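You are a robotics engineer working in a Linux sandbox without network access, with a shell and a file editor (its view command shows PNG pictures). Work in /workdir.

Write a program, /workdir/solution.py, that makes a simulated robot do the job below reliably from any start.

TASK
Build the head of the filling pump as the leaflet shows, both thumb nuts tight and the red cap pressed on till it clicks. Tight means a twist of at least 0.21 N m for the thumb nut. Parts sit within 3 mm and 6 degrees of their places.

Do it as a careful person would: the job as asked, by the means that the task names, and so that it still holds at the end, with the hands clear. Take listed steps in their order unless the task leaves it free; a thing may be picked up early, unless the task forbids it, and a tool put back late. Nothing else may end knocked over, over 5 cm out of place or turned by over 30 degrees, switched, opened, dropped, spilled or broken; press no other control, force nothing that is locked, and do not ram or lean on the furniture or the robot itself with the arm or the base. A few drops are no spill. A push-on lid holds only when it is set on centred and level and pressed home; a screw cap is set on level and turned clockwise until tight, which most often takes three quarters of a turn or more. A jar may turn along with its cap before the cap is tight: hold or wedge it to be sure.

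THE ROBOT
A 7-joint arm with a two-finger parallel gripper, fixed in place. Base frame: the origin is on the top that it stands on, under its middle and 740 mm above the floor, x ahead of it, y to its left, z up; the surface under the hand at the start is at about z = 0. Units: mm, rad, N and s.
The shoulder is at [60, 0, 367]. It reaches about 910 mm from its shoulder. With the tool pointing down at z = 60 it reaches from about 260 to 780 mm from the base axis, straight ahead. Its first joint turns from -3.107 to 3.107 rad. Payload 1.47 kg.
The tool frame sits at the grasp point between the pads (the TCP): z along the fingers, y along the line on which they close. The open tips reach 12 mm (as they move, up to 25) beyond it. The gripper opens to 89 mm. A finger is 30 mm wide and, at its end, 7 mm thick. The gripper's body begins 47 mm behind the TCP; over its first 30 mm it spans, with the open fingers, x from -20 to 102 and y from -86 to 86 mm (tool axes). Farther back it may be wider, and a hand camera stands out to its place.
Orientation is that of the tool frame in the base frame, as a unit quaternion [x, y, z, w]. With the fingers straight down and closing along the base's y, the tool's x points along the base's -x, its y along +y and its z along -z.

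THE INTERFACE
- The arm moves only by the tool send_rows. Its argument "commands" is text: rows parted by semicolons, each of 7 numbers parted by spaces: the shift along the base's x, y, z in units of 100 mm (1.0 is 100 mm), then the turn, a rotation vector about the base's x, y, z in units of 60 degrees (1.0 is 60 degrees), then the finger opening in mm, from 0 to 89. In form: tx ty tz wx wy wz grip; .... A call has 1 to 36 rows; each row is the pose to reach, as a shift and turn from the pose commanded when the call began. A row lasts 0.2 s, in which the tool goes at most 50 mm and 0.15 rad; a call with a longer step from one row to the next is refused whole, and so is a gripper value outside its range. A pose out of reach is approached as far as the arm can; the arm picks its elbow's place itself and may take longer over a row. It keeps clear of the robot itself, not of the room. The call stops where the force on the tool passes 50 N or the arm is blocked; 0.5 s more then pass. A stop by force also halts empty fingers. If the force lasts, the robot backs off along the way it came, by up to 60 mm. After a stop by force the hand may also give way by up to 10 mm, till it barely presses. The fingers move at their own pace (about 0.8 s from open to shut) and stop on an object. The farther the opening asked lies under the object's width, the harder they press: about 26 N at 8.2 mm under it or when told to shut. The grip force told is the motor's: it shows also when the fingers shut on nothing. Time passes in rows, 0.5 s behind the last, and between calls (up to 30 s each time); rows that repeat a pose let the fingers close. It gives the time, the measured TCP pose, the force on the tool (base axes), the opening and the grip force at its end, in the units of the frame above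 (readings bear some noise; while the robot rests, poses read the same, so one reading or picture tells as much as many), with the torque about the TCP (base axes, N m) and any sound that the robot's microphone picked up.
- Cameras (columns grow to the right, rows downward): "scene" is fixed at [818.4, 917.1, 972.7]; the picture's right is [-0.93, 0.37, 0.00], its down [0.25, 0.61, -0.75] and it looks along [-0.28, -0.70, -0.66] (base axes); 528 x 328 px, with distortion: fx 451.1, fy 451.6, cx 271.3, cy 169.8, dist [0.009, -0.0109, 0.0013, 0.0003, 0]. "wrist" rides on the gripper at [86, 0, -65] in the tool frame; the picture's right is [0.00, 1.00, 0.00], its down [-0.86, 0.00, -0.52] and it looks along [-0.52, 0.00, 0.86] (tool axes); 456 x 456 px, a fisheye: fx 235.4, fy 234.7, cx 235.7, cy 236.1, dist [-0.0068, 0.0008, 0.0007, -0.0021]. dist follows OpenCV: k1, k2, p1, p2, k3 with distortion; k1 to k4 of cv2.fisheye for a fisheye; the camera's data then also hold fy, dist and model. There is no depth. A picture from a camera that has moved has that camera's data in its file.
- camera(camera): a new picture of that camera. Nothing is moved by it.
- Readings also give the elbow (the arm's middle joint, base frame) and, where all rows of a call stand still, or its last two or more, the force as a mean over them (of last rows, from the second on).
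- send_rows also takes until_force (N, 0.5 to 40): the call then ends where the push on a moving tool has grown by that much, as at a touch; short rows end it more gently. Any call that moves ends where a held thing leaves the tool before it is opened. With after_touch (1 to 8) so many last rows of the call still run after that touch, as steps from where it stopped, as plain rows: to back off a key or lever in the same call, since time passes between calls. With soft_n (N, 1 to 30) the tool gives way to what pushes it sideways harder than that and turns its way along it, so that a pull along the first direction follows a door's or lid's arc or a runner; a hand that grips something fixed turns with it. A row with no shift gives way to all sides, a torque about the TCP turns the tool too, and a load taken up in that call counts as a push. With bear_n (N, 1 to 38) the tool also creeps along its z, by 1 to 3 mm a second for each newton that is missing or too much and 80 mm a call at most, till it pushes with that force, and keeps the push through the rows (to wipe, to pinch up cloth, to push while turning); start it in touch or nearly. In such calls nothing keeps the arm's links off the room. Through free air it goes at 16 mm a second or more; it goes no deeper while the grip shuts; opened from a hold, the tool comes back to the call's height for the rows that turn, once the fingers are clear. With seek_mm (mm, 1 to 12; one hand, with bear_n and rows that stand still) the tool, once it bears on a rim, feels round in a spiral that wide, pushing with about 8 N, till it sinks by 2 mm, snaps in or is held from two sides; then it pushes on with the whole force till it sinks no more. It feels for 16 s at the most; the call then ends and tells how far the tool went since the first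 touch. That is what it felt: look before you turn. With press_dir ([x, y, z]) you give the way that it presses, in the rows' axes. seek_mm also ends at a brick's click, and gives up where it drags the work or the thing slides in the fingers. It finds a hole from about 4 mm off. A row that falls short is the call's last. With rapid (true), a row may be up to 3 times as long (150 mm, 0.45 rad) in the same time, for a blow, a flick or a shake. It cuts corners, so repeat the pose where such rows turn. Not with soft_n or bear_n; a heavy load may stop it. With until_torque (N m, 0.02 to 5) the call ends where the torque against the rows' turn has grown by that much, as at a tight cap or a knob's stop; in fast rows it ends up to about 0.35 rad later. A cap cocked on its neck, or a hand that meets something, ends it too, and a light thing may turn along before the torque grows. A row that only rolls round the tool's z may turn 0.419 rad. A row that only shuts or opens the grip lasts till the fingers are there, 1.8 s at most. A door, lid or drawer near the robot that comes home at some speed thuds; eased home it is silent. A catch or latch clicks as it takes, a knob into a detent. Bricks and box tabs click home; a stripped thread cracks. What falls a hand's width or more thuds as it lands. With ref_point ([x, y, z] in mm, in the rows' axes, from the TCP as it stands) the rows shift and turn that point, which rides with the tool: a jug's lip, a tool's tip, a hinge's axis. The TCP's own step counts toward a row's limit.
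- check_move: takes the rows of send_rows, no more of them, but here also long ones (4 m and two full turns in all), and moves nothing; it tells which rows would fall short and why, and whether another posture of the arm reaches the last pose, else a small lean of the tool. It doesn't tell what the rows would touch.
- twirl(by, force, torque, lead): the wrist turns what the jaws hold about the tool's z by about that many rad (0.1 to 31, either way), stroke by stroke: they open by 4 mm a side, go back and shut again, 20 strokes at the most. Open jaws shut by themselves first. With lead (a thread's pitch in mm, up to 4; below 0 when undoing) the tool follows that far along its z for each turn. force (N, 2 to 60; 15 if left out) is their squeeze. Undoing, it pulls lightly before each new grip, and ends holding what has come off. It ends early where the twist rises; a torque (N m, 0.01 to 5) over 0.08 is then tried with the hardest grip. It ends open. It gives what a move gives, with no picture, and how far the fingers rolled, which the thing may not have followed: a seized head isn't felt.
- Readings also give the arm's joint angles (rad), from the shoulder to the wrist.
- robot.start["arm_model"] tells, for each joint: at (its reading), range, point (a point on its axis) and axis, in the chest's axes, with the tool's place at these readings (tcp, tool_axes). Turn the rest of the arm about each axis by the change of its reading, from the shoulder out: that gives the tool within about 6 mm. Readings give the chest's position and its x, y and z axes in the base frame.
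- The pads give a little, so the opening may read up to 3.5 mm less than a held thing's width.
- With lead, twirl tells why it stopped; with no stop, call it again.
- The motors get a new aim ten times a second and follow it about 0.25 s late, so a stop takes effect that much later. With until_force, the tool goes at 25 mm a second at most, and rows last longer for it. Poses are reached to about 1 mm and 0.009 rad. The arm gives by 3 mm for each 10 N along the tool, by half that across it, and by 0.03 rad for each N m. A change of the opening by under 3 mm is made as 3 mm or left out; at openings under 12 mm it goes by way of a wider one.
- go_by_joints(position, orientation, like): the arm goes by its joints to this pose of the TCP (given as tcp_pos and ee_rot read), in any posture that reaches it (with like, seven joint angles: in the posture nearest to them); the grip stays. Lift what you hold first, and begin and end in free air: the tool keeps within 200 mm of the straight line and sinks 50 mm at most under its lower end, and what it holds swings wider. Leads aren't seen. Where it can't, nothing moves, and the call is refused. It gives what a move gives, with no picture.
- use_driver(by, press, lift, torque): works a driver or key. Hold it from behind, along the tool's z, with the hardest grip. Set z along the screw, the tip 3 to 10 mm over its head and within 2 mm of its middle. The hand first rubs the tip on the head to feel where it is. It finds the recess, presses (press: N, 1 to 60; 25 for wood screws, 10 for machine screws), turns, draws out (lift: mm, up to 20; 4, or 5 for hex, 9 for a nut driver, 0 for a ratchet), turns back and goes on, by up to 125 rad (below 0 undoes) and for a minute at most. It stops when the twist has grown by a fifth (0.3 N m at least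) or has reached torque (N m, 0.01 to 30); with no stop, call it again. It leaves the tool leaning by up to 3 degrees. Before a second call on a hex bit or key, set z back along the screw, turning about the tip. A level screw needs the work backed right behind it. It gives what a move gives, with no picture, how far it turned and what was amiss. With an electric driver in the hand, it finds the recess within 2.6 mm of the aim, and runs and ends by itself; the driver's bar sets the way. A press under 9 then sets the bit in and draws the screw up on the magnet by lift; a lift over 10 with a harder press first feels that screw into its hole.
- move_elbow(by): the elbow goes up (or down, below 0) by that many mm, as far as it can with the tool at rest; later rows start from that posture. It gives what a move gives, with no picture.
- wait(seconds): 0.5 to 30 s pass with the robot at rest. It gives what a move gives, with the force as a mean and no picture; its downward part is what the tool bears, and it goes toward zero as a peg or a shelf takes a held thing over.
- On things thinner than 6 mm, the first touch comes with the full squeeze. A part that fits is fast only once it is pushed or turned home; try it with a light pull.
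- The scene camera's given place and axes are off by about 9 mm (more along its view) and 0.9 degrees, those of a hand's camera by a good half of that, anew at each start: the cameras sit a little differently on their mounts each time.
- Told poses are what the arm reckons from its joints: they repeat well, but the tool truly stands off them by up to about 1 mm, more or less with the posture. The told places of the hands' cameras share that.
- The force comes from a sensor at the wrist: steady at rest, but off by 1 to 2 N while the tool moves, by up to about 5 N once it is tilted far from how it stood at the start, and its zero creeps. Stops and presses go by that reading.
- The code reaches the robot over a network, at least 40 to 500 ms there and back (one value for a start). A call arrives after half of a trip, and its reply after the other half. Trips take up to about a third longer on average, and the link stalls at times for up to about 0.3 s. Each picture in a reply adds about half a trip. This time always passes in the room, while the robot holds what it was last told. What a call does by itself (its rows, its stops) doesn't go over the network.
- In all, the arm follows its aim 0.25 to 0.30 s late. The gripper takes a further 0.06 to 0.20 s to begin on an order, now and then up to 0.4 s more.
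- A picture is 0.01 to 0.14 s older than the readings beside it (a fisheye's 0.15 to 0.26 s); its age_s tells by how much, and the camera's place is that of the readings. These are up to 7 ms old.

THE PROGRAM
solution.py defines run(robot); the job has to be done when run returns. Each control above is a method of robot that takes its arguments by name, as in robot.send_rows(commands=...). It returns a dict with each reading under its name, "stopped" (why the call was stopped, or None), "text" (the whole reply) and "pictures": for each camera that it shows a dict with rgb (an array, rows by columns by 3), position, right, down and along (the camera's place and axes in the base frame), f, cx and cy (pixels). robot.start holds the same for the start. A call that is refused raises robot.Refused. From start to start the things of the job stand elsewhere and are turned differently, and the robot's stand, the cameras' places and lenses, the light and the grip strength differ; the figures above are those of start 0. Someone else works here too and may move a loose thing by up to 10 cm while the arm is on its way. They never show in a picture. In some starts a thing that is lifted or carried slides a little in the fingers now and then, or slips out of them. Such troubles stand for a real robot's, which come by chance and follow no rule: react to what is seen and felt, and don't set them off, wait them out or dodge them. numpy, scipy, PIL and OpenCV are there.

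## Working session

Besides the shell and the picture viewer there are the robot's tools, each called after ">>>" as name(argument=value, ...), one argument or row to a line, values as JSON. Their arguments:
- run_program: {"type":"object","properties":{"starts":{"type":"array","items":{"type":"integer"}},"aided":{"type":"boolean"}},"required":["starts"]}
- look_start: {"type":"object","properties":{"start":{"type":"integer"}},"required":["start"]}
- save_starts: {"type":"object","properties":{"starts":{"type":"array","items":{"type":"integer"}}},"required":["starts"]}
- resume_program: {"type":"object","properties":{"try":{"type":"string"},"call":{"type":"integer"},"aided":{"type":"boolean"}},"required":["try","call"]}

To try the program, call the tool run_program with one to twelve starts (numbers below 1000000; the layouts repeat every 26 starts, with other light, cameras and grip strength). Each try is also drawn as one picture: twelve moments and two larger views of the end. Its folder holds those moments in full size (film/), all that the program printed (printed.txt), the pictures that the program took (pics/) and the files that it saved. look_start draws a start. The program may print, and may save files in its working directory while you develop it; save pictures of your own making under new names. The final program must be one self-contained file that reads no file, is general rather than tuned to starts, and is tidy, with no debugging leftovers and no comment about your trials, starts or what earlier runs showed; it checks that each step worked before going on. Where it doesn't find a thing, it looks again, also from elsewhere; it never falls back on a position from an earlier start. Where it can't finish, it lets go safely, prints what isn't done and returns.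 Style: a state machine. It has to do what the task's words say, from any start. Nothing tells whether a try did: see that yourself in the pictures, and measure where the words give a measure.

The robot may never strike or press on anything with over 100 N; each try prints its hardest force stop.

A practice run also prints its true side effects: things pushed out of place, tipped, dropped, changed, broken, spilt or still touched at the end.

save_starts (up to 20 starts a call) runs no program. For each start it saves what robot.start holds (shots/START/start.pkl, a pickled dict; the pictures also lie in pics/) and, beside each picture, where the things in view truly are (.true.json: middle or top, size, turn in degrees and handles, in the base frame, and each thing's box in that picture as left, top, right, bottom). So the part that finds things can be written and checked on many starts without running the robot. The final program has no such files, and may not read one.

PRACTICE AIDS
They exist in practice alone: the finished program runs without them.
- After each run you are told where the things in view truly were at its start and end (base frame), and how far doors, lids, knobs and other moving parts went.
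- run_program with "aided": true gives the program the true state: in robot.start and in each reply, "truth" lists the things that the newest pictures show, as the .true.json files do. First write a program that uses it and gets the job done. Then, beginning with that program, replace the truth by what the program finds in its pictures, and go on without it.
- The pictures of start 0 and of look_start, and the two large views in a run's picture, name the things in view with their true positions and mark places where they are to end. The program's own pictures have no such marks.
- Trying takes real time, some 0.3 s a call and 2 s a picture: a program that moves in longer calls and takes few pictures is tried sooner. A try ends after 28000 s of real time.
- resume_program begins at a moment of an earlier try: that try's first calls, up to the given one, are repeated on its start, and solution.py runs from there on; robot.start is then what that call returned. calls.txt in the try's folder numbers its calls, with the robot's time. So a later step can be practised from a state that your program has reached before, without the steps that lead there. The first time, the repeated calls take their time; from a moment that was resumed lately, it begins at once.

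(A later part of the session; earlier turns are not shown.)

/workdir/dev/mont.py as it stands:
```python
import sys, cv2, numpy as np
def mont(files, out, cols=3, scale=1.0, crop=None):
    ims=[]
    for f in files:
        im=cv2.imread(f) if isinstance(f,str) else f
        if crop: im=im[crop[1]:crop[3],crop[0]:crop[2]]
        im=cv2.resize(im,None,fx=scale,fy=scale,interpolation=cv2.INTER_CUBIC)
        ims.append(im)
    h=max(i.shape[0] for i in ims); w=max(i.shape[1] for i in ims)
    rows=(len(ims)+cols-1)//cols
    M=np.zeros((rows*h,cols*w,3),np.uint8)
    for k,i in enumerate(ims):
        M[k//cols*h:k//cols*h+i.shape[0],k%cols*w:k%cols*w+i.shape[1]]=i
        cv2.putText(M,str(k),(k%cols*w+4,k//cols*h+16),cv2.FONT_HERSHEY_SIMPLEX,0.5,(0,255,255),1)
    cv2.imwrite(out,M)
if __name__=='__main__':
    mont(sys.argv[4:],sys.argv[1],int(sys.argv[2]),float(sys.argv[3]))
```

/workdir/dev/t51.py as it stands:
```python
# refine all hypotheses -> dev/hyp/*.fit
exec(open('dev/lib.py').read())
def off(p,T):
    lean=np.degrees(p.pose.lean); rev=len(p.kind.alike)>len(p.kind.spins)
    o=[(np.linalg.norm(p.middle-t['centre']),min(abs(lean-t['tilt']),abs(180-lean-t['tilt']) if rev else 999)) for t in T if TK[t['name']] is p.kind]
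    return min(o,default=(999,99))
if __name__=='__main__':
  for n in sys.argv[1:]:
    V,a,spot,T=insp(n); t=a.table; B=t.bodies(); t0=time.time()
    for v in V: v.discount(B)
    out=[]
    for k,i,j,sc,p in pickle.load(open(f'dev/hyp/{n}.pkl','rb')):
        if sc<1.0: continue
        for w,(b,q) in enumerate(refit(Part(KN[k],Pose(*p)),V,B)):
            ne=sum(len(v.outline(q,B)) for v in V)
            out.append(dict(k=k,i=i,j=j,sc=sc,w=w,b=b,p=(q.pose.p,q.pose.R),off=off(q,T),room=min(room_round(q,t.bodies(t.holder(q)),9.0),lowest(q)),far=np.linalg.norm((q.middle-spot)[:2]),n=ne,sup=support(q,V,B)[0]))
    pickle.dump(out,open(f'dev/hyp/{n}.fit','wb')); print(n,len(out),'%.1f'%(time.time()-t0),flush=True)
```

```bash
cd /workdir && sed -n 20,95p src/17_parts.py; cat src/30_kinematics.py src/40_arm.py
```

```text
    tumbles: the turns that bring it from upright to its other ways of lying. least_support: how well
    pictures must bear out its edges for it to be there.
    """

    def __init__(self, name, shape, folds, tint, pinches=(), tumbles=(), reversible=False, painted=None,
                 least_support=0.28):
        self.name, self.shape, self.folds, self.tint, self.pinches = name, shape, folds, tint, pinches
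        self.reversible, self.painted, self.least_support = reversible, painted or shape, least_support
        self.height = shape.wire[:, 2].max()
        self.spins = [Pose.flat(0, 0, 0, yaw) for yaw in np.linspace(0, 2 * np.pi, folds or 24, endpoint=False)]
        reverse = Pose(self.height * UP, turn([0, np.pi, 0]))
        self.alike = self.spins + [reverse @ spin for spin in self.spins if reversible]
        self.rests = [self.resting(turn(tumble)) for tumble in [(0, 0, 0), *tumbles]]

    def resting(self, axes):
        points = self.shape.wire @ axes.T
        return Pose(-np.append((points.min(0) + points.max(0))[:2] / 2, points[:, 2].min()), axes)

    def likeness(self, colour):
        red, green, blue = np.moveaxis(np.log(colour + 0.02), -1, 0)
        bright, warm, cold, stray, hue_stray = self.tint
        return np.exp(-0.5 * ((((red + green + blue) / 3 - bright) / stray) ** 2
                              + ((red - green - warm) ** 2 + (blue - green - cold) ** 2) / hue_stray ** 2))

    def attitudes(self):
        """The axes that it may have after a fall: a round part at any slant, another in one of its rests."""
        steepest = 90 if self.reversible else 180
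        slants = [turn([angle, 0, 0]) for angle in np.radians(np.arange(0, steepest + 1, 15))]
        attitudes = []
        for axes in [rest.R for rest in self.rests] if self.folds else slants:
            sweep = 1 / self.folds if self.folds and abs(axes[2, 2]) > 0.9 else 1 if self.folds else np.hypot(*axes[2, :2])
            period = 2 * np.pi * (sweep if self.folds else 1)
            attitudes += [turn(yaw * UP) @ axes for yaw in spread(0, period, sweep * min(1.5 * self.shape.radius, 72))]
        return attitudes

    def grips(self):
        """All ways to put the pads on it, the surest first."""
        grips, steepest = [], 180 if any(rest.R[2, 2] < -0.9 for rest in self.rests) else 90
        for pinch, side, pitch in itertools.product(self.pinches, (0, np.pi) if self.folds else (0,),
                                                    np.radians(np.arange(-steepest, steepest + 1, 10))):
            frame = Pose.flat(pinch.x, pinch.y, 0, pinch.yaw + side - QUARTER)
            axes = turn([0, np.pi - pitch, 0])
            line = spread(*pinch.zs, 2 * np.ptp(pinch.zs))[:, None] * UP
            end, inward = (pinch.zs[0], 1) if abs(pitch) < QUARTER + 0.01 else (pinch.zs[1], -1)
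            asides = PAD_HALF * abs(np.cos(pitch)) - np.array(pinch.margins)
            for aside, inset in itertools.product([0, *asides, *-asides], (-2.0, 2.0, 4.5, 9.0)):
                tips = Pose((aside, 0, end + inward * (inset + PAD_HALF * abs(np.sin(pitch)))), axes)
                x, _, z = tips.local(line).T
                pressed = (np.abs(x) < PAD_HALF - 1) & (z < -0.5) & (z > -28)
                tool = frame @ tips @ Pose(-fingertip(pinch.width) * UP)
                hand = Body(hand_at(round(pinch.width + PICK_ROOM)), tool)
                if pressed.sum() >= 9 and hand.clearance(Body(self.shape), 2.0) > 1:
                    cost = pinch.cost + 20 / min(pressed.sum(), 32) + 0.03 * abs(x[pressed].mean())
                    grips.append(Grip(tool, pinch.width, cost))
        return sorted(grips, key=lambda grip: grip.cost)


class Part(Body):
    def __init__(self, kind, pose):
        super().__init__(kind.shape, pose)
        self.kind = kind

    @property
    def ready(self):
        """Whether it can go straight to its seat; else it must first be stood up and looked at anew."""
        return self.kind.reversible or self.pose.lean < 0.05

    def resembles(self, other, distance, angle):
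        """Whether the other lies within this distance and angle of it, turned alike or so that it looks alike."""
        axes = np.array([self.pose.R @ alike.R for alike in self.kind.alike])
        cosines = (axes * other.pose.R).sum(1)[:, 0 if self.kind.folds else 2:].min(1)
        return np.linalg.norm(self.middle - other.middle) < distance and cosines.max() > np.cos(angle)


# ---------------------------------------------------------------- the arm's chain

SHOULDER = np.array([60.0, 0.0, 367.0])
UPPER_ARM = np.array([52.5, 0.0, 293.0])
FOREARM = np.array([-77.5, 0.0, 342.5])
WRIST = np.array([-76.0, 0.0, 247.0])
ELBOW_SWING = 110.0


def about(axis, angles):
    cross = np.cross(np.eye(3), np.eye(3)[axis])
    return np.eye(3) + np.multiply.outer(np.sin(angles), cross) + np.multiply.outer(1 - np.cos(angles), cross @ cross)


def chain(q):
    """Elbow, wrist and tool frame at these joint angles."""
    upper = about(2, q[0]) @ about(1, q[1]) @ about(2, q[2])
    fore = upper @ about(1, q[3])
    hand = fore @ about(2, q[4]) @ about(1, q[5])
    elbow = SHOULDER + upper @ UPPER_ARM
    wrist = elbow + fore @ FOREARM
    return elbow, wrist, Pose(wrist + hand @ WRIST, hand @ about(2, q[6] + np.pi))


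def postures(tool, limits):
    """Sets of joint angles that give this tool frame, with the elbow on top and the wrist not rolled over."""
    q7 = np.linspace(*limits[6], 360)
    hand = tool.R @ about(2, -q7 - np.pi)
    reach = tool.p - hand @ WRIST - SHOULDER
    a, b = np.linalg.norm(UPPER_ARM), np.linalg.norm(FOREARM)
    bend = ((reach ** 2).sum(1) - a * a - b * b) / (2 * a * b)
    q4 = np.arccos(np.clip(bend, -1, 1)) + np.arctan2(*UPPER_ARM[::2]) - np.arctan2(*FOREARM[::2])
    in_fore = about(1, -q4) @ UPPER_ARM + FOREARM
    in_hand = np.einsum("nij,ni->nj", hand, reach)
    sine = -in_hand[:, 1] / np.minimum(in_fore[:, 0], -1e-6)
    q5 = np.arcsin(np.clip(sine, -1, 1))
    q6 = wrap(np.arctan2(in_fore[:, 0] * np.cos(q5), in_fore[:, 2]) - np.arctan2(in_hand[:, 0], in_hand[:, 2]))
    upper = hand @ about(1, -q6) @ about(2, -q5) @ about(1, -q4)
    side = np.where(upper[:, 2, 0] > 0, -1, 1)
    q1 = np.arctan2(side * upper[:, 1, 2], side * upper[:, 0, 2])
    q2 = side * np.arccos(np.clip(upper[:, 2, 2], -1, 1))
    q3 = np.arctan2(side * upper[:, 2, 1], -side * upper[:, 2, 0])
    elbow, sideways = upper @ UPPER_ARM, unit(np.cross(UP, reach))
    on_top = (np.abs((elbow * sideways).sum(1)) < ELBOW_SWING) & ((np.cross(elbow, reach) * sideways).sum(1) > 0)
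    q = np.stack([q1, q2, q3, q4, q5, q6, q7], 1)[(np.abs(bend) < 1) & (np.abs(sine) < 0.97) & on_top]
    return q[((q >= limits[:, 0]) & (q <= limits[:, 1])).all(1)]


def strain(q, limits):
    """How awkward postures are: elbow swung out, wrist rolled over, joints near their ends."""
    room = np.minimum(q - limits[:, 0], limits[:, 1] - q)
    swing = np.abs(np.sin(q[:, 2]) * np.sin(q[:, 1]))
    return (0.25 * q[:, 2] ** 2 + 1.5 * swing ** 2 + 0.3 * q[:, 4] ** 2 + 0.03 * q[:, 6] ** 2
            + 25 * (np.maximum(0.3 - room, 0) ** 2).sum(1))


def best_posture(tool, limits, like=None):
    """The easiest joint angles for a tool frame (the last kept near `like`) and their strain; None if out of reach."""
    q = postures(tool, limits)
    if not len(q):
        return None, np.inf
    effort = strain(q, limits)
    best = np.argmin(effort if like is None else effort + (q[:, 6] - like[6]) ** 2)
    return q[best], effort[best]


def hand_frame(position, heading, tilt=0.0):
    """Fingers down, the camera looking along `heading`; tilt leans the fingers that way too."""
    return Pose(position, about(2, heading) @ about(1, np.pi - tilt))
# ---------------------------------------------------------------- the controls

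class Stuck(Exception):
    """A move could not be planned, was refused or did not get where it should."""


class Arm:
    """The robot's controls in terms of frames, and its latest readings."""

    def __init__(self, robot):
        self.robot = robot
        self.limits = np.array(robot.start["arm_model"]["range"])
        self.mount = np.zeros(6)
        self.note(robot.start)
        self.opening = self.gap
        self.first_view = View(robot.start["pictures"]["wrist"], self.tool, self.gap, self.mount)
        self.camera = self.tool.inverse() @ self.first_view.told

    def note(self, reply):
        self.tool = Pose(reply["tcp_pos"], Rotation.from_quat(reply["ee_rot"]).as_matrix())
        self.gap, self.joints = reply["finger_gap"], np.array(reply["joint angles"])
        self.stopped, self.heard = reply["stopped"] or "", str(reply.get("heard") or "")
        return reply

    def call(self, control, **arguments):
        try:
            return getattr(self.robot, control)(**arguments)
        except self.robot.Refused as refusal:
            raise Stuck(str(refusal)) from refusal

    def look(self):
        return View(self.call("camera", camera="wrist")["pictures"]["wrist"], self.tool, self.gap, self.mount)

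    def send(self, frames, **options):
        """Goes through the frames, a row each. True unless it was stopped or fell short."""
        for first in range(0, len(frames), 36):
            rows = [[*(frame.p - self.tool.p) / 100,
                     *Rotation.from_matrix(frame.R @ self.tool.R.T).as_rotvec() * 3 / np.pi, self.opening]
                    for frame in frames[first:first + 36]]
            commands = "; ".join(" ".join(f"{value:.5f}" for value in row) for row in rows)
            self.note(self.call("send_rows", commands=commands, **options))
            if self.stopped or self.tool.apart(frames[first + len(rows) - 1])[0] > 4:
                return False
        return True

    def move(self, target, step=15.0, **options):
        """Goes straight to the target, by `step` mm a row."""
        return self.send(strides(self.tool, target, step), **options)

    def shift(self, by, step, **options):
        return self.move(self.tool.shifted(by), step, **options)

    def trim(self, target):
        """Takes out what a move left between the tool and its target."""
        for _ in range(2):
            distance, angle = self.tool.apart(target)
            if distance > 0.3 or angle > 0.006:
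                self.move(target, 3.0, until_force=8)

    def fingers(self, opening):
        self.opening = float(np.clip(opening, 0, 89))
        self.send([self.tool] * 2)

    def swing(self, joints):
        """Goes to a posture joint by joint, or else takes the tool along the same way by rows."""
        target = chain(joints)[2]
        try:
            self.note(self.call("go_by_joints", position=target.p.tolist(), like=joints.tolist(),
                                orientation=Rotation.from_matrix(target.R).as_quat().tolist()))
        except Stuck:
            count = int(np.abs(joints - self.joints).sum() / 0.04) + 2
            self.send([chain(stop)[2] for stop in np.linspace(self.joints, joints, count)[1:]])
        return not self.stopped and self.tool.apart(target)[0] < 8

    def twirl(self, **options):
        reply = self.note(self.call("twirl", **options))
        self.opening = self.gap
        return reply["text"]
```

```bash
cd /workdir && cat src/50_planner.py
```

```text
# ---------------------------------------------------------------- planning

LIFT = 95.0
TRAVEL_ROOM = 20.0
STEEPEST = 1.45
NARROW_ROOM = 6.0
NARROW_COST = 2.0
HIGHEST_COST = 12.0

# A way leads from a frame of the tool out to free air: its frames, in the tool's, and the posture at its end.
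Way = collections.namedtuple("Way", "cost frames joints")
# A frame of the tool at a part, with a way for the open hand and one for the hand with the part in it.
Stance = collections.namedtuple("Stance", "cost tool opening open_way loaded_way")
Plan = collections.namedtuple("Plan", "cost grip pick")


def tilt_cost(tilt):
    return np.where(tilt < STEEPEST, 1.2 * tilt ** 2, np.inf)


def bearing(point):
    return np.arctan2(point[1] - SHOULDER[1], point[0] - SHOULDER[0])


def ring_frame(angle, radius=390.0, tilt=-0.3):
    """High over the table, with the camera on the outer side."""
    return hand_frame(SHOULDER * [1, 1, 0] + polar(radius, angle, 345), angle + np.pi, tilt)


def room_round(body, others, enough):
    """The free distance round a body, counted up to `enough`."""
    for other in others:
        enough = body.clearance(other, enough)
        if enough < -3:
            break
    return enough


def ways_out(tool, rise):
    """The corners of ways from a tool frame to free air: up, leaning away from the arm, back, or aside first."""
    top, outward = rise * UP, bearing(tool.p)
    yield [tool.shifted(top)]
    for back in (-40 * tool.R[:, 2], -90 * tool.R[:, 2]):
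        yield [tool.shifted(back), tool.shifted(back * [1, 1, 0] + top)]
    for lean in (0.15, 0.3):
        leaning = Pose(tool.p, turn(polar(lean, outward + QUARTER)) @ tool.R)
        yield [tool.shifted(0.15 * top), leaning.shifted(0.65 * top), leaning.shifted(top)]
    for length, angle in itertools.product((15, 40, 90), outward + np.radians([0, 45, -45, 90, -90, 135, -135, 180])):
        yield [tool.shifted(shift) for shift in (4 * UP, polar(length, angle, 4), polar(length, angle, rise))]


def lowest(body):
    return (body.shape.wire @ body.pose.R[2]).min() + body.pose.p[2]


class Planner:
    """Finds postures and ways that keep hand, arm and load clear of these bodies, and off the shunned frames."""

    def __init__(self, arm, bodies, shunned=()):
        self.arm, self.bodies, self.shunned, self.strains = arm, bodies, shunned, {}

    def arm_room(self, joints):
        elbow, wrist, _ = chain(joints)
        points = np.linspace(elbow, wrist, 10)
        return min(points[:, 2].min(), *(body.shape.nearest(body.pose.local(points), 90)
                                         for body in self.bodies if body.shape is not COLUMN)) - 50

    def effort(self, tool):
        """What it costs the arm to hold the tool so."""
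        key, tilt = (*np.round(tool.p / 12), *np.round(tool.R[:, ::2].ravel() * 30)), np.pi - tool.lean
        if key not in self.strains:
            self.strains[key] = best_posture(tool, self.arm.limits)[1] if tilt < STEEPEST else np.inf
        return tilt_cost(tilt) + 0.5 * self.strains[key]

    def strain_along(self, frames):
        """How much the arm's strain grows while the tool goes through the frames, and its last posture."""
        joints, first = best_posture(frames[0], self.arm.limits)
        worst = first
        for frame in frames:
            last, (joints, effort) = joints, best_posture(frame, self.arm.limits, joints)
            if joints is None or np.abs(joints - last)[3:].max() > 0.5 or self.arm_room(joints) < 0:
                return np.inf, None
            worst = max(worst, effort)
        return worst - first, joints

    def way_out(self, tool, loads, ways, bound):
        """The easiest of the ways on which each load (shape, hold, bodies, room) keeps that room to those bodies."""
        best = None
        for count, way in enumerate(ways):
            cost = 0.1 * (len(way) - 1)
            if best and count > 4:
                break
            if cost < bound and room_round(Body(loads[0][0], way[-1]), self.bodies, 9.0) > 8:
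                frames = [frame for a, b in itertools.pairwise([tool, *way]) for frame in strides(a, b, 14, 0.1)]
                if all(room_round(Body(shape, frame @ hold), others, 2.0) > room
                       for frame in frames for shape, hold, others, room in loads):
                    effort, joints = self.strain_along([tool, *frames[::-2][::-1]])
                    if cost + 0.5 * effort < bound:
                        best = Way(cost + 0.5 * effort, [tool.inverse() @ frame for frame in way], joints)
                        bound = best.cost - 0.1
        return best

    def tightness(self, tool, grip, hand):
        """What it costs to work at a tool frame: for the arm, for want of room and for want of a view."""
        headroom = lowest(Body(hand_at(round(grip.width)), tool))
        room = room_round(Body(hand, tool), self.bodies, 12.0) if headroom > 1.2 else 0
        if room < 1.5 or any(far < 25 and angle < 0.45 for far, angle in map(tool.apart, self.shunned)):
            return np.inf
        pinched = tool([(0, 0, fingertip(grip.width) + beyond) for beyond in (-8, 2)])
        hidden = np.any([body.hides(pinched, tool(self.arm.camera.p)) for body in self.bodies], axis=0)
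        return self.effort(tool) + 0.4 * max(0, 4 - headroom) + 2 / room - 2 / 12 + 0.6 * hidden.mean()

    def options(self, grip, places, opening, bound):
        """The tool's best frames, with their costs, for the grip on a part in one of these frames."""
        hand = hand_at(round(opening))
        tools = [tool for place in places if tilt_cost(np.pi - (tool := place @ grip.tool).lean) < bound]
        tips = np.array([tool(fingertip_corners(round(opening))) for tool in tools]).reshape(-1, 8, 3)
        room = np.min([tips[..., 2], *(body.distance(tips) for body in self.bodies if body.shape is HOUSING)], axis=0)
        costs = [(self.tightness(tool, grip, hand), tool) for tool, free in zip(tools, room.min(1))
                 if free > 1.2 and self.effort(tool) < bound]
        return sorted((pair for pair in costs if pair[0] < bound), key=lambda pair: pair[0])[:5]

    def stance(self, grip, options, opening, part, rise, bound):
        """The first of these options that has ways in and out; with `part` given, to pick that up."""
        hand = hand_at(round(opening))
        for cost, tool in options:
            ways = list(itertools.islice(ways_out(tool, rise), None if part else 1))
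            way = loaded = self.way_out(tool, [(hand, Pose(), self.bodies + [part] * bool(part), 1.2)], ways, bound - cost)
            if way and part:
                others = [body for body in self.bodies if part.clearance(body, 0.0) > -4]
                loads = [(hand_at(round(grip.width)), Pose(), self.bodies, 1.2),
                         (part.shape, tool.inverse() @ part.pose, others, room_round(part, others, 2.0) - 0.5)]
                loaded = self.way_out(tool, loads, ways, bound - cost - way.cost)
            if loaded:
                return Stance(cost + way.cost + loaded.cost, tool, opening, way, loaded)
        return None

    def put(self, grip, places, rise, bound=np.inf):
        opening = grip.width + RELEASE_ROOM
        return self.stance(grip, self.options(grip, places, opening, bound), opening, None, rise, bound)

    def plan(self, part, places, rise, rivals=25):
        """The best grip by which to pick the part up and bring it to one of the places, of the first and some rivals."""
        kind, best, attempts = part.kind, None, 30
        starts = [part.pose @ alike for alike in kind.alike]
        pointing = np.array([grip.tool.R[:, 2] for grip in kind.grips])
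        floors = np.array([grip.cost for grip in kind.grips])
        for frames in (starts, places):
            downward = (-pointing @ np.array([frame.R[2] for frame in frames]).T).max(1)
            floors += tilt_cost(np.arccos(np.clip(downward, -1, 1)))
        floors = (floors[:, None] + [0, NARROW_COST]).ravel()
        for index in np.argsort(floors, kind="stable"):
            grip, bound = kind.grips[index // 2], best.cost - 0.1 if best else HIGHEST_COST
            if floors[index] >= bound or best and rivals <= 0 or attempts <= 0:
                break
            opening, cost = grip.width + (PICK_ROOM, NARROW_ROOM)[index % 2], grip.cost + NARROW_COST * (index % 2)
            options = self.options(grip, starts, opening, bound - cost)
            put = options and self.put(grip, places, rise, bound - cost - options[0][0])
            pick = put and self.stance(grip, options, opening, part, LIFT, bound - cost - put.cost)
            rivals, attempts = rivals - bool(best), attempts - bool(put)
            if pick:
                best = Plan(cost + pick.cost + put.cost, grip, pick)
        return best

    def route(self, goal, gap, load):
        """Postures to pass through, joint by joint, from the arm's present one to the goal."""
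        start, limits = self.arm.joints, self.arm.limits

        def room(joints):
            tool = chain(joints)[2]
            pieces = [Body(hand_at(round(gap)), tool)] + ([Body(load.shape, tool @ load.pose)] if load else [])
            return min(self.arm_room(joints) + TRAVEL_ROOM,
                       *(min(room_round(piece, self.bodies, TRAVEL_ROOM), lowest(piece)) for piece in pieces))

        ends = [(chain(joints)[2].p, room(joints)) for joints in (start, goal)]

        def passable(a, b):
            for joints in np.linspace(a, b, int(np.abs(b - a).max() / 0.04) + 4)[1:-1]:
                place = chain(joints)[2].p
                needed = min(free - 2 + 0.15 * np.linalg.norm(place - end) for end, free in ends)
                if room(joints) < min(needed, TRAVEL_ROOM - 1):
                    return False
            return True

        def raised(joints, height):
            tool = chain(joints)[2]
            return best_posture(tool.shifted(max(0, height - tool.p[2]) * UP), limits, joints)[0]

        def on_ring(joints, height):
            tool = chain(joints)[2]
            return best_posture(Pose(ring_frame(bearing(tool.p)).p * [1, 1, 0] + height * UP, tool.R), limits, joints)[0]

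        routes = [[start, goal]]
        for height in (170, 230, 290, 360):
            firsts, lasts = ([detour(joints, height) for detour in (raised, on_ring)] for joints in (start, goal))
            routes += [[start, stop, goal] for stop in firsts + lasts]
            routes += [[start, first, last, goal] for first in firsts for last in lasts]
        for route in routes:
            if all(stop is not None for stop in route) and all(passable(a, b) for a, b in itertools.pairwise(route)):
                return [joints for a, b in itertools.pairwise(route) if np.abs(b - a).max() > 0.005
                        for joints in np.linspace(a, b, int(np.abs(b - a)[:6].max() / 1.1) + 2)[1:]]
        raise Stuck("no clear way")

    def vantage(self, spot, distance, used):
        """Joint angles from which the camera looks down on the spot, aslant from elsewhere if eyes were used before."""
        around = spot + np.concatenate([polar(radius, spread(0, 2 * np.pi, 8)) for radius in (15, 50, 100)])
        choices = []
        for heading, tilt in itertools.product(spread(0, 2 * np.pi, 12), (-0.3, 0.0, 0.35, 0.7)):
            frame = hand_frame((0, 0, 0), heading, tilt)
            camera = frame @ self.arm.camera
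            ray = camera.R @ unit([0, -0.25, 1])
            eye = spot - distance * ray
            tool = frame.shifted(eye - camera.p)
            joints, effort = best_posture(tool, self.arm.limits)
            if joints is not None:
                hidden = np.any([body.hides(around, eye) for body in self.bodies], axis=0).mean()
                again = sum(np.exp(-np.linalg.norm(eye - other) / 120) for other in used)
                slant = abs(np.arccos(-ray[2]) - (0.65 if used else 0.3))
                choices.append((0.5 * effort + 1.5 * slant + 3 * hidden + 3 * again, tool, joints))
        for _, tool, joints in sorted(choices, key=lambda choice: choice[0]):
            if room_round(Body(hand_at(89), tool), self.bodies, 30.0) > 25 and self.arm_room(joints) > 10:
                return joints
        return None
```

```bash
cd /workdir && cat src/60_assembly.py
```

```text
# ---------------------------------------------------------------- the job

LONGEST_SLIDE = 16.0
NUT_TORQUE = 0.3
NUT_PITCH = 1.25
CLICK_FORCE = 30.0
PATIENCE = 12
LONGEST_SEARCH = 30

# Where to try a part that does not go in: shifts along the pads and across them, and a twist.
NUDGES = [(0, 0, 0), (-1.4, 0, 0), (1.4, 0, 0), (0, 1.2, 0), (0, -1.2, 0), (-2.8, 0, 0), (2.8, 0, 0),
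          (-0.7, 0, 0.03), (0.7, 0, -0.03), (-4.2, 0, 0), (4.2, 0, 0)]
TURNING_GRIP = Grip(hand_frame((0, 0, 5 + fingertip(NUT_WIDTH)), 0), NUT_WIDTH + 6, 0)
PUSHING_GRIP = Grip(hand_frame((0, 0, CAP_KIND.height + fingertip(0)), 0), 0, 0)


class Assembly:
    """The state machine: each state does one thing, checks it, and returns the next state."""

    def __init__(self, robot):
        self.arm, self.table = Arm(robot), Table()
        self.views = [self.arm.first_view]
        self.part = self.plan = self.hold = self.goal = self.spot = None
        self.way_back, self.avoid, self.urgent = [], [], []
        self.setbacks = self.searches = 0
        self.felt_home = self.secured = False

    def run(self):
        state = self.survey
        while state:
            try:
                state = state()
            except Exception as trouble:
                state = None if state in (self.give_up, self.finish) else self.setback(trouble, self.recover)
        left = [step.kind.name for step in STEPS[len(self.table.fitted):]]
        print("Not done, still to be fitted: " + ", ".join(left) if left else "The pump head is built.")

    # What the states are made of

    @property
    def step(self):
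        return STEPS[len(self.table.fitted)]

    @property
    def seat(self):
        return self.table.housing.pose @ self.step.seat

    def setback(self, reason, state):
        print("Setback:", reason)
        self.setbacks += 1
        return state if self.setbacks <= PATIENCE else self.give_up

    def planner(self, *without):
        return Planner(self.arm, self.table.bodies(*without), self.avoid)

    def holding(self):
        return self.hold is not None and self.arm.gap > self.plan.grip.width - 4.5

    def travel(self, joints):
        """Goes to a posture through free air. False if the held part is lost on the way."""
        if joints is None:
            raise Stuck("out of reach")
        load = self.hold and Body(self.part.shape, self.hold)
        for stop in self.planner().route(joints, self.arm.gap, load):
            arrived = self.arm.swing(stop)
            if load and not self.holding():
                return False
            if not arrived:
                raise Stuck("the arm stopped on its way " + self.arm.stopped)
        return True

    def reach(self, stance):
        """Travels to where a stance's way begins; one that cannot be reached stays shunned."""
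        self.avoid.append(stance.tool)
        kept = self.travel(stance.open_way.joints)
        self.avoid.pop()
        return kept

    def look_from(self, joints):
        self.travel(joints)
        return self.arm.look()

    def descend(self, tool, way):
        """Goes in to a tool frame along its way, gently. False if something is in it."""
        self.way_back = []
        for last, frame in itertools.pairwise([*way.frames[::-1], Pose()]):
            self.way_back.insert(0, tool @ last)
            if not self.arm.move(tool @ frame, 5.0, until_force=6) and self.arm.tool.apart(tool)[0] > 2:
                return False
        return True

    def back_out(self):
        """Leaves by the way that is kept for it, gently round its corners."""
        while self.way_back:
            self.arm.move(self.way_back.pop(0), 10.0, **({"until_force": 10} if self.way_back else {}))

    def let_go(self, height):
        """Opens, and lifts the fingertips to this height or at least clear of the part."""
        self.hold = None
        self.arm.fingers(self.plan.grip.width + RELEASE_ROOM)
        self.way_back = [self.arm.tool.shifted(max(50, height - self.arm.tool((0, 0, 25))[2]) * UP)]
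        self.back_out()

    def hemmed_in(self, part):
        """Whether a part lies so near the pump that it could not be taken once the parts before it are fitted."""
        if part.kind in (BLOCK_KIND, PIN_KIND, self.step.kind) or part.clearance(self.table.housing, 90.0) >= 90:
            return False
        step, bodies = self.table.when_needed(part)
        return not Planner(self.arm, bodies).plan(part, *self.table.seats(step), rivals=0)

    def errands(self, parts):
        """What to move, where to and from how high, best first: a part to its seat, else to where it can be taken
        anew, else what lies next to it out of the way. Parts that would get hemmed in go before all of these."""
        table = self.table
        while self.urgent:
            part = self.urgent.pop()
            if part in table.loose:
                yield part, table.spare_places(part, part.kind.rests[0]), LIFT
        for part in parts:
            if part.ready:
                yield part, *table.seats(self.step)
        for rest, part in itertools.product(self.step.kind.rests, parts):
            yield part, table.spare_places(part, rest), LIFT
        for part in sorted(table.loose, key=lambda other: other.clearance(parts[0], 90.0)):
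            if part.kind not in (BLOCK_KIND, self.step.kind) and part.clearance(parts[0], 90.0) < 90:
                yield part, table.spare_places(part, part.kind.rests[0]), LIFT

    def bring(self, places, rise, state):
        """Takes the held part over the best of these places. The state to go on with; None if none will do."""
        put = self.planner().put(Grip(self.hold.inverse(), self.plan.grip.width, 0), places, rise)
        if put:
            self.goal = put.tool @ self.hold
            return state if self.reach(put) else self.lose
        return None

    def check_hold(self):
        if self.part.kind is not PIN_KIND:
            self.hold = fit_in_hand(self.part.kind, self.hold, self.arm.look(), self.table.bodies())

    def aim(self, height, along=0.0, across=0.0, twist=0.0):
        """The tool's frame that has the held part this high over its goal, and nudged so."""
        closing = unit((self.goal @ self.hold.inverse()).R[:, 1] * [1, 1, 0])
        place = slid(self.goal, (0, 0, twist)).shifted(height * UP + along * np.cross(closing, UP) + across * closing)
        return place @ self.hold.inverse()

    def height(self):
        return (self.arm.tool @ self.hold).p[2] - self.goal.p[2]

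    def sink(self):
        """Pushes the held part down for as long as it gives, slowly where it is to meet something."""
        rim, rest = self.step.rim, self.step.rest
        for depth, pace, force in ((max(rim - 4, rest + 2), 1.2, 6), (rest + 3, 2.5, 6), (rest - 4, 1.0, 4)):
            before = np.inf
            while self.holding() and depth + 0.8 < self.height() < before - 0.25:
                before = self.height()
                self.arm.shift((depth - before) * UP, pace, until_force=force, soft_n=2)
                if self.arm.stopped and self.height() < rest + 1.2:
                    return
            if self.height() > depth + 1.5:
                return

    def captive(self):
        """Whether the held part, eased off what it stands on, is held from two sides."""
        self.arm.shift(2.5 * UP, 1.5)
        middle, held = self.arm.tool, True
        for side in SIDES:
            self.arm.move(middle.shifted(3 * side * middle.R[:, 1]), 0.6, until_force=4)
            held &= bool(self.arm.stopped)
            self.arm.move(middle, 1.5)
        self.arm.shift(-6 * UP, 1.0, until_force=6, soft_n=2)
        return held

    def is_home(self):
        """Whether the held part has come to rest in its seat, even if it has slid in the fingers meanwhile."""
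        if self.height() > self.step.rest + 2:
            if self.part.kind is PIN_KIND:
                return self.height() < LONGEST_SLIDE and self.captive()
            self.check_hold()
        return self.height() < self.step.rest + 2

    def height_in_seat(self, expected):
        """How high the step's part is seen over its seat, by as many looks as that takes. None if it is not."""
        kind, others, views = self.step.kind, self.table.bodies(), [self.arm.look()]
        starts = [self.seat.shifted(height * UP) for height in (expected, *np.arange(0, self.step.rim + 4, 3.0))]
        while True:
            (score, pose), *fits = [fit_closely(kind, start, views, others) for start in starts]
            best, best_pose = max(fits, key=lambda fit: fit[0])
            if score > kind.least_support * (0.5 if len(views) == 3 else 1) and score > best - 0.08:
                return pose.p[2] - self.seat.p[2]
            if len(views) == 3:
                return best_pose.p[2] - self.seat.p[2] if best > kind.least_support else None
            spot = starts[0](kind.shape.middle)
            views.append(self.look_from(self.planner().vantage(spot, 200, [view.pose.p for view in views])))

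    def arm_at(self, tool):
        return best_posture(tool, self.arm.limits)[0]

    def stand_over(self, grip, height):
        """Brings the empty hand, by this grip, to the step's part at this height over its seat."""
        places = [self.seat.shifted(height * UP) @ spin for spin in self.step.kind.spins]
        stance = self.planner().put(grip, places, 50)
        if not stance:
            raise Stuck(f"no way to the {self.step.kind.name} in its seat")
        self.arm.fingers(grip.width and grip.width + 6)
        self.reach(stance)
        if not self.descend(stance.tool, stance.open_way):
            self.avoid.append(stance.tool)
            raise Stuck(f"the hand did not get to the {self.step.kind.name} in its seat")
        self.arm.trim(stance.tool)

    # The states

    def survey(self):
        side = -1 if bearing(self.arm.tool.p) > 0 else 1
        for angles, tilt in (([-80, -40, 0, 40, 80], -0.3), ([60, 20, -20, -60], -0.1)):
            self.views += [self.look_from(self.arm_at(ring_frame(side * a, tilt=tilt))) for a in np.radians(angles)]
            self.table.housing = find_housing(self.views, (300, 0), 560, 4.0)
            if self.table.housing:
                return self.measure
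        print("The pump is nowhere to be seen.")
        return self.give_up

    def measure(self):
        table, housing = self.table, self.table.housing
        table.fixed = [*ROBOT, housing]
        near = [self.look_from(self.arm_at(hand_frame(housing.pose.p + z * UP, bearing(housing.pose.p) + heading)))
                for heading, z in zip(spread(0, 2 * np.pi, 4), (225, 255, 225, 255))]
        clarity, pose, mount = calibrate(housing.pose.p, near, self.views)
        if clarity < 0.45:
            return self.setback("the pump is not clearly seen", self.survey)
        housing.pose, self.arm.mount[:] = pose, mount
        self.views += near
        table.fixed += filter(None, [Body(BACKDROP, pose), find_leaflet(self.views, housing)])
        self.urgent += filter(self.hemmed_in, table.take_stock(table.sight_upright(self.views), self.views))
        return self.choose

    def choose(self):
        table = self.table
        if len(table.fitted) == len(STEPS):
            return self.finish
        self.spot = table.next_spot()
        if self.spot is not None and self.searches < LONGEST_SEARCH:
            return self.inspect
        parts = table.of_kind(self.step.kind)
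        if not parts:
            print(f"The {self.step.kind.name} is nowhere to be seen.")
            return self.give_up
        parts.sort(key=lambda part: (part.middle[2] < DECK, -room_round(part, table.bodies(part, table.holder(part)), 60.0)))
        for part, places, rise in self.errands(parts):
            self.plan = places and self.planner(part).plan(part, places, rise)
            if self.plan:
                self.part, part.pose = part, self.plan.pick.tool @ self.plan.grip.tool.inverse()
                return self.approach
        table.mistaken.append(parts[0])
        table.forget(parts[0])
        self.avoid.clear()
        return self.setback(f"no way to take the {self.step.kind.name}", self.choose)

    def inspect(self):
        views, self.searches = [], self.searches + 1
        self.arm.fingers(89)
        for distance in (270, 220, 180, 170):
            with contextlib.suppress(Stuck):
                views.append(self.look_from(self.planner().vantage(self.spot, distance, [view.pose.p for view in views])))
                self.table.review(views[-1])
        if views:
            sightings = self.table.sight_around(views, self.spot)
            self.urgent += filter(self.hemmed_in, self.table.take_stock(sightings, views, self.spot))
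        return self.choose

    def approach(self):
        part, pick, planned = self.part, self.plan.pick, self.part.pose
        self.arm.fingers(pick.opening)
        self.reach(pick)
        steady = self.table.review(self.arm.look())
        distance, angle = part.pose.apart(planned)
        if not steady or distance > 3 or angle > 0.06:
            return self.setback("things are not where they were", self.choose)
        if self.descend(part.pose @ self.plan.grip.tool, pick.open_way):
            return self.grasp
        touched = bool(self.arm.stopped)
        self.back_out()
        self.avoid.append(pick.tool)
        if touched:
            self.table.mistaken.append(part)
            self.table.forget(part)
        return self.setback(f"the hand did not get to the {part.kind.name}", self.choose)

    def grasp(self):
        part, grip = self.part, self.plan.grip
        if not self.table.follow(part, self.arm.look()):
            self.back_out()
            return self.setback(f"the {part.kind.name} has gone", self.choose)
        self.arm.trim(part.pose @ grip.tool)
        self.arm.fingers(grip.width - 10)
        if not -4 < self.arm.gap - grip.width < 2.5:
            self.arm.fingers(self.plan.pick.opening)
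            self.back_out()
            self.table.mistaken.append(part)
            self.table.forget(part)
            return self.setback(f"the fingers missed the {part.kind.name}", self.choose)
        self.table.take(part)
        self.hold = self.arm.tool.inverse() @ part.pose
        self.secured = False
        self.way_back = [self.arm.tool @ frame for frame in self.plan.pick.loaded_way.frames]
        self.back_out()
        return self.carry

    def carry(self):
        if not self.holding():
            return self.lose
        self.check_hold()
        due = self.part.kind is self.step.kind and self.part.ready
        return due and self.bring(*self.table.seats(self.step), self.insert) or self.park

    def insert(self):
        step, self.way_back = self.step, [self.arm.tool]
        self.arm.move(self.aim(step.rim + 14), 5.0, until_force=6)
        if not self.holding():
            return self.lose
        self.check_hold()
        above = step.rim + 3
        for nudge in NUDGES:
            if self.arm.move(self.aim(above, *nudge), 2.0, until_force=6):
                self.arm.trim(self.aim(above, *nudge))
            self.sink()
            self.felt_home = self.holding() and self.is_home()
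            if not self.holding():
                return self.lose
            if self.felt_home:
                return self.press if step.kind is CAP_KIND else self.release
            above = max(step.rim, self.height()) + 3
            self.arm.shift((above - self.height()) * UP, 3.0)
        self.avoid.append(self.aim(0))
        self.back_out()
        return self.setback(f"the {step.kind.name} does not go in", self.park)

    def press(self):
        self.arm.shift((-self.height() - 12) * UP, 1.2, until_force=CLICK_FORCE)
        self.secured = bool(self.arm.heard)
        return self.release

    def release(self):
        self.let_go(ARRIVAL)
        return self.verify

    def verify(self):
        step = self.step
        height = self.height_in_seat(0 if self.secured else step.rest)
        if self.secured and (height is None or height > step.rest + 3):
            height = 0
        if height is None or height > step.rest + 3:
            self.felt_home = False
            self.table.suspect(step.kind, self.seat(step.kind.shape.middle) + (height or 0) * UP)
            return self.setback(f"the {step.kind.name} is not in its seat", self.choose)
        self.part.pose = self.seat.shifted(height * UP)
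        if step.rest and (height > 3 or not self.secured):
            return self.tighten if step.kind is NUT_KIND else self.push_home
        self.part.pose = self.seat
        self.table.fitted.append(self.part)
        self.felt_home, self.setbacks, self.searches = False, 0, 0
        self.avoid.clear()
        return self.choose

    def tighten(self):
        self.stand_over(TURNING_GRIP, self.part.pose.p[2] - self.seat.p[2])
        lowest_z = self.seat(TURNING_GRIP.tool.p)[2] - 2
        again, self.secured = self.secured, False
        for _ in range(6):
            if self.arm.tool.p[2] < lowest_z + 0.5:
                self.arm.shift(2 * UP, 2.0)
            left = 2 * np.pi * (self.arm.tool.p[2] - lowest_z) / NUT_PITCH
            self.secured = "torque asked" in self.arm.twirl(by=float(np.clip(left, 3, 31)), lead=NUT_PITCH, torque=NUT_TORQUE)
            if self.secured:
                break
        self.way_back = [self.arm.tool.shifted(50 * UP)]
        self.back_out()
        return self.verify if self.secured and not again else self.setback("the nut is not yet tight and down", self.verify)

    def push_home(self):
        self.stand_over(PUSHING_GRIP, self.step.rest + 3)
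        self.arm.shift((-self.step.rest - 18) * UP, 1.2, until_force=CLICK_FORCE + 5)
        self.secured = bool(self.arm.heard or self.arm.stopped)
        self.back_out()
        return self.setback("the cap took a second push", self.verify)

    def park(self):
        for rest in self.part.kind.rests:
            state = self.bring(self.table.spare_places(self.part, rest), LIFT, self.set_down)
            if state:
                return state
        raise Stuck(f"nowhere to put the {self.part.kind.name}")

    def set_down(self):
        self.way_back = [self.arm.tool]
        self.arm.move(self.aim(LONGEST_SLIDE), 5.0, until_force=6)
        self.arm.move(self.aim(-SHORT_DROP - 3), 1.0, until_force=4)
        if not self.holding():
            return self.lose
        self.let_go(LIFT)
        self.table.suspect(self.part.kind, self.goal(self.part.shape.middle))
        return self.setback(f"the {self.part.kind.name} had to be set aside", self.choose)

    def lose(self):
        spot = (self.arm.tool @ self.hold)(self.part.shape.middle)
        self.let_go(ARRIVAL)
        self.felt_home = False
        self.table.suspect(self.part.kind, spot)
        return self.setback(f"the {self.part.kind.name} slipped out", self.choose)

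    def recover(self):
        self.back_out()
        if not self.table.occupied:
            return self.survey
        if self.hold:
            return self.carry
        return self.verify if self.felt_home else self.choose

    def give_up(self):
        self.back_out()
        if self.holding():
            with contextlib.suppress(Stuck):
                self.park()
            self.arm.shift((-4 - lowest(Body(self.part.shape, self.arm.tool @ self.hold))) * UP, 2.5, until_force=4)
            self.let_go(LIFT)
        return self.finish

    def finish(self):
        self.arm.shift(60 * UP, 10.0, until_force=10)
        return None


def run(robot):
    Assembly(robot).run()
```

```bash
cd /workdir && cat dev/t68.py; cat dev/lib.py; cat /tmp/a.txt /tmp/b.txt; ls dev/hyp/all*
```

```text
# cache hypotheses of every inspection with an unknown true part near the spot
exec(open('dev/t51.py').read().split("if __name__")[0])
import os
names=sorted(f[:-4] for f in os.listdir('dev/insp')); out={}
for n in names[int(sys.argv[1])::int(sys.argv[2])]:
    V,a,spot,T=insp(n); t=a.table
    near=[x for x in T if np.linalg.norm(x['centre']-spot)<60 and x['name']!='pin block']
    if not near or len(V)<3: continue
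    x=min(near,key=lambda x:np.linalg.norm(x['centre']-spot)); kind=TK[x['name']]
    if not x['tilt'] and x['centre'][2]<30 and kind not in(PIN_KIND,CAP_KIND,NUT_KIND): continue
    t.wanted=lambda:[kind]
    S=t.sight_around(V,spot); out[n]=(kind.name,x,[(c,p.pose.p,p.pose.R) for c,p in S])
pickle.dump(out,open('dev/hyp/all%s.pkl'%sys.argv[1],'wb')); print(len(out))
import sys,pickle,glob,time; sys.path.insert(0,'dev')
exec(compile(''.join(open(f).read()+'\n\n' for f in sorted(glob.glob('src/*.py'))),'solution','exec'))
from mont import mont
np.set_printoptions(precision=2,suppress=True,linewidth=160)
def load(run,mount=None):
    L=pickle.load(open(run+'/log.pkl','rb')); mount=np.zeros(6) if mount is None else mount; out=[]
    for c in L:
        if c.get('model')!='fisheye': continue
        v=View(c,Pose(c['tcp'],Rotation.from_quat(c['quat']).as_matrix()),c['gap'],mount); v.truth=c.get('truth'); v.note=c.get('note'); out.append(v)
    return out
def truth(views):
    T={}
    for v in views:
        for t in v.truth or []: T[(t['name'],tuple(t['centre']))]=t
    return list(T.values())
def overlay(v,bodies,zoom=3,pad=14,others=(),crop=True,r=1):
    uv=np.concatenate([v.pixels(b.pose(v.outline(b,others)[:,0])) for b in bodies])
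    if not len(uv): uv=np.concatenate([v.pixels(b.pose(b.shape.wire)) for b in bodies])
    lo=np.clip(uv.min(0)-pad,0,440).astype(int); hi=np.clip(uv.max(0)+pad,lo+8,456).astype(int)
    if not crop: lo=np.array([0,0]); hi=np.array([456,456])
    im=cv2.resize(v.rgb[lo[1]:hi[1],lo[0]:hi[0],::-1].astype(np.uint8),None,fx=zoom,fy=zoom,interpolation=cv2.INTER_CUBIC)
    for p in (uv-lo+0.5)*zoom-0.5: cv2.circle(im,(int(round(p[0])),int(round(p[1]))),r,(0,255,255),-1)
    return im
TSH={'roller pin':(PIN,0,4),'pump roller':(ROLLER,0,0),'rotor star':(STAR,6.5,0),'curved track':(TRACK,-22.5,0),'tube guide':(GUIDE,0,0),'pump cover':(COVER,0,0),'thumb nut':(NUT,0,0),'shaft cap':(CAP,0,0),'pin block':(PIN_BLOCK,0,0),'leaflet':(LEAFLET,0,0)}
def tbody(t):
    sh,dy,z=TSH[t['name']]
    return Body(sh,Pose.flat(*t['centre'][:2],t['foot_top_z'][0],np.radians(t['yaw']))@Pose((0,dy,0)))
def scene(s):
    R=pickle.load(open('dev/h.pkl','rb'))[s]
    V=load(f'runs/011_start{s}',R[2].copy())
    return V,Body(HOUSING,Pose.flat(*R[0][:2],0,R[1])),Body(LEAFLET,Pose.flat(*R[3][:2],0,R[4]))
KN={k.name:k for k in KINDS}
class _Rb:
    class Refused(Exception): pass
    start=pickle.load(open('shots/0/start.pkl','rb'))
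def restore(v,joints=None):
    n=v.note; a=Assembly(_Rb); t=a.table; a.arm.mount[:]=n['mount']; v.mount=a.arm.mount
    t.housing=Body(HOUSING,Pose(*n['housing'])); t.fixed=[*ROBOT,t.housing,Body(BACKDROP,t.housing.pose)]+[Body(LEAFLET,Pose(*p)) for p in n['fixed'][3:][-1:]]
    t.loose=[Part(KN[k],Pose(*p)) for k,p in n['loose']]; t.fitted=[Part(KN[k],Pose(*p)) for k,p in n['fitted']]
    a.arm.tool=v.tool; a.arm.gap=40; a.arm.joints=best_posture(v.tool,a.arm.limits)[0] if joints is None else np.array(joints)
    if n['kind']: a.part=Part(KN[n['kind']],Pose(*n['part']))
    a.hold=n['hold'] and Pose(*n['hold'])
    return a
TK={'roller pin':PIN_KIND,'pump roller':ROLLER_KIND,'rotor star':STAR_KIND,'curved track':TRACK_KIND,'tube guide':GUIDE_KIND,'pump cover':COVER_KIND,'thumb nut':NUT_KIND,'shaft cap':CAP_KIND,'pin block':BLOCK_KIND}
def layouts():
    import os
    D=pickle.load(open('dev/layouts.pkl','rb')) if os.path.exists('dev/layouts.pkl') else {}
    if len(D)==26: return D
    for f in sorted(glob.glob('runs/*/log.pkl')):
        s=int(f.split('start')[1].split('/')[0]); run=f[:-8]
        if s%26 in D or int(f[5:8])<11: continue
        if f[5:8]=='011': V,H,Lf=scene(s); D[s%26]=((H.pose.p,H.pose.R),[(Lf.pose.p,Lf.pose.R)],truth(V)); continue
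        V=load(run); n=[v for v in V if v.note['housing'] and v.note['state'] not in('survey','measure')]
        if n and V[0].truth: D[s%26]=(n[0].note['housing'],n[0].note['fixed'][3:],truth(V[:9]))
    pickle.dump(D,open('dev/layouts.pkl','wb')); return D

def mkview(c):
    v=View(c,Pose(c['tcp'],Rotation.from_quat(c['quat']).as_matrix()),c['gap'],c['note']['mount']); v.truth=c.get('truth'); v.note=c['note']; return v
def bodies_of(n):
    H=Body(HOUSING,Pose(*n['housing']))
    return [*ROBOT,H]+[Body(LEAFLET,Pose(*p)) for p in n['fixed'][3:][-1:]]+[Part(KN[k],Pose(*p)) for k,p in n['loose']+n['fitted']]
TN={v.name:k for k,v in TK.items()}
def true_middle(v,kind,near,reach=25):
    ts=[t for t in v.truth or [] if t['name']==TN[kind.name]]
    if not ts: return None
    ps=[tbody(t).pose(kind.shape.middle) if t['tilt']<5 else np.array(t['centre']) for t in ts]
    p=min(ps,key=lambda p:np.linalg.norm(p-near))
    return p if np.linalg.norm(p-near)<reach else None
def table_of(s):
    h,lf,T=layouts()[s]; t=Table(); t.housing=H=Body(HOUSING,Pose(*h)); t.fixed=[*ROBOT,H,Body(BACKDROP,H.pose)]+[Body(LEAFLET,Pose(*p)) for p in lf]
    for x in T:
        if x['name']=='leaflet': continue
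        p=Part(TK[x['name']],tbody(x).pose)
        if not p.kind.folds: p.pose=Pose(p.pose.p,H.pose.R)
        if not any(o.kind is p.kind and o.pose.apart(p.pose)[0]<5 for o in t.loose): t.loose.append(p); t.occupied.append(p.middle)
    return t
def near_part(t,x,y): return min(t.loose,key=lambda p:np.linalg.norm(p.middle[:2]-(x,y)))
def topview(bodies,centre,reach=250,scale=1.0):
    n=int(2*reach*scale); im=np.full((n,n,3),255,np.uint8)
    for b in bodies:
        w=b.pose(b.shape.wire); w=w[w[:,2]<260]
        for p in w:
            c=(int(255*min(1,p[2]/150)),0,int(255*(1-min(1,p[2]/150)))) if p[2]>=0 else (0,0,0)
            cv2.circle(im,(int((-(p[1]-centre[1])+reach)*scale),int((-(p[0]-centre[0])+reach)*scale)),0,c,-1)
    return im
def insp(name):
    """views, table, spot, unknown truths of a saved inspection"""
    V=[mkview(c) for c in pickle.load(open('dev/insp/%s.pkl'%name,'rb'))]; a=restore(V[-1]); t=a.table
    for v in V: v.mount=a.arm.mount
    import os; f='dev/hyp/mount%s.pkl'%name.split('_')[0]
    if os.path.exists(f) and int(name.split('_')[0])<128:
        m,p,R=pickle.load(open(f,'rb')); a.arm.mount[:]=m; ch=Pose(p,R)@t.housing.pose.inverse()
        if ch.apart(Pose())[1]<0.1:
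            for b in [t.housing]+t.fitted: b.pose=ch@b.pose
    t.pins_in_block=sum(t.holder(p) is not p for p in t.loose) if t.of_kind(BLOCK_KIND) else max(0,3-len(t.fitted))
    t.occupied=[tbody(x).middle for x in layouts()[int(name.split('_')[0])%26][2] if x['name']!='leaflet']
    A=np.zeros((3,3)); b=np.zeros(3)
    for v in V:
        r=v.told.R@unit([0,-0.25,1]); M=np.eye(3)-np.outer(r,r); A+=M; b+=M@v.told.p
    spot=np.linalg.solve(A+1e-4*np.eye(3),b)
    T={}
    for v in V:
        for x in v.truth or []:
            if x['name'] in TK and t.missing(TK[x['name']])>0 and all(np.linalg.norm(p.middle-x['centre'])>(13 if p.kind is STAR_KIND else 8) for p in t.loose+t.fitted if p.kind is TK[x['name']]):
                T[x['name'],tuple(np.round(np.array(x['centre'])/6))]=x
    return V,a,spot,list(T.values())
def crop(v,point,bodies=(),w=40,size=240,others=()):
    c=v.pixels(np.array(point,float)).astype(int); lo=np.clip(c-[w,w],0,456-2*w); z=size/2/w
    im=cv2.resize(v.rgb[lo[1]:lo[1]+2*w,lo[0]:lo[0]+2*w,::-1].astype(np.uint8),None,fx=z,fy=z,interpolation=cv2.INTER_CUBIC)
    for b in bodies:
        for q in (v.pixels(b.pose(v.outline(b,others)[:,0]))-lo+0.5)*z-0.5: cv2.circle(im,(int(round(q[0])),int(round(q[1]))),0,(0,255,255),-1)
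    return im
ls: cannot access 'dev/hyp/all*': No such file or directory
```

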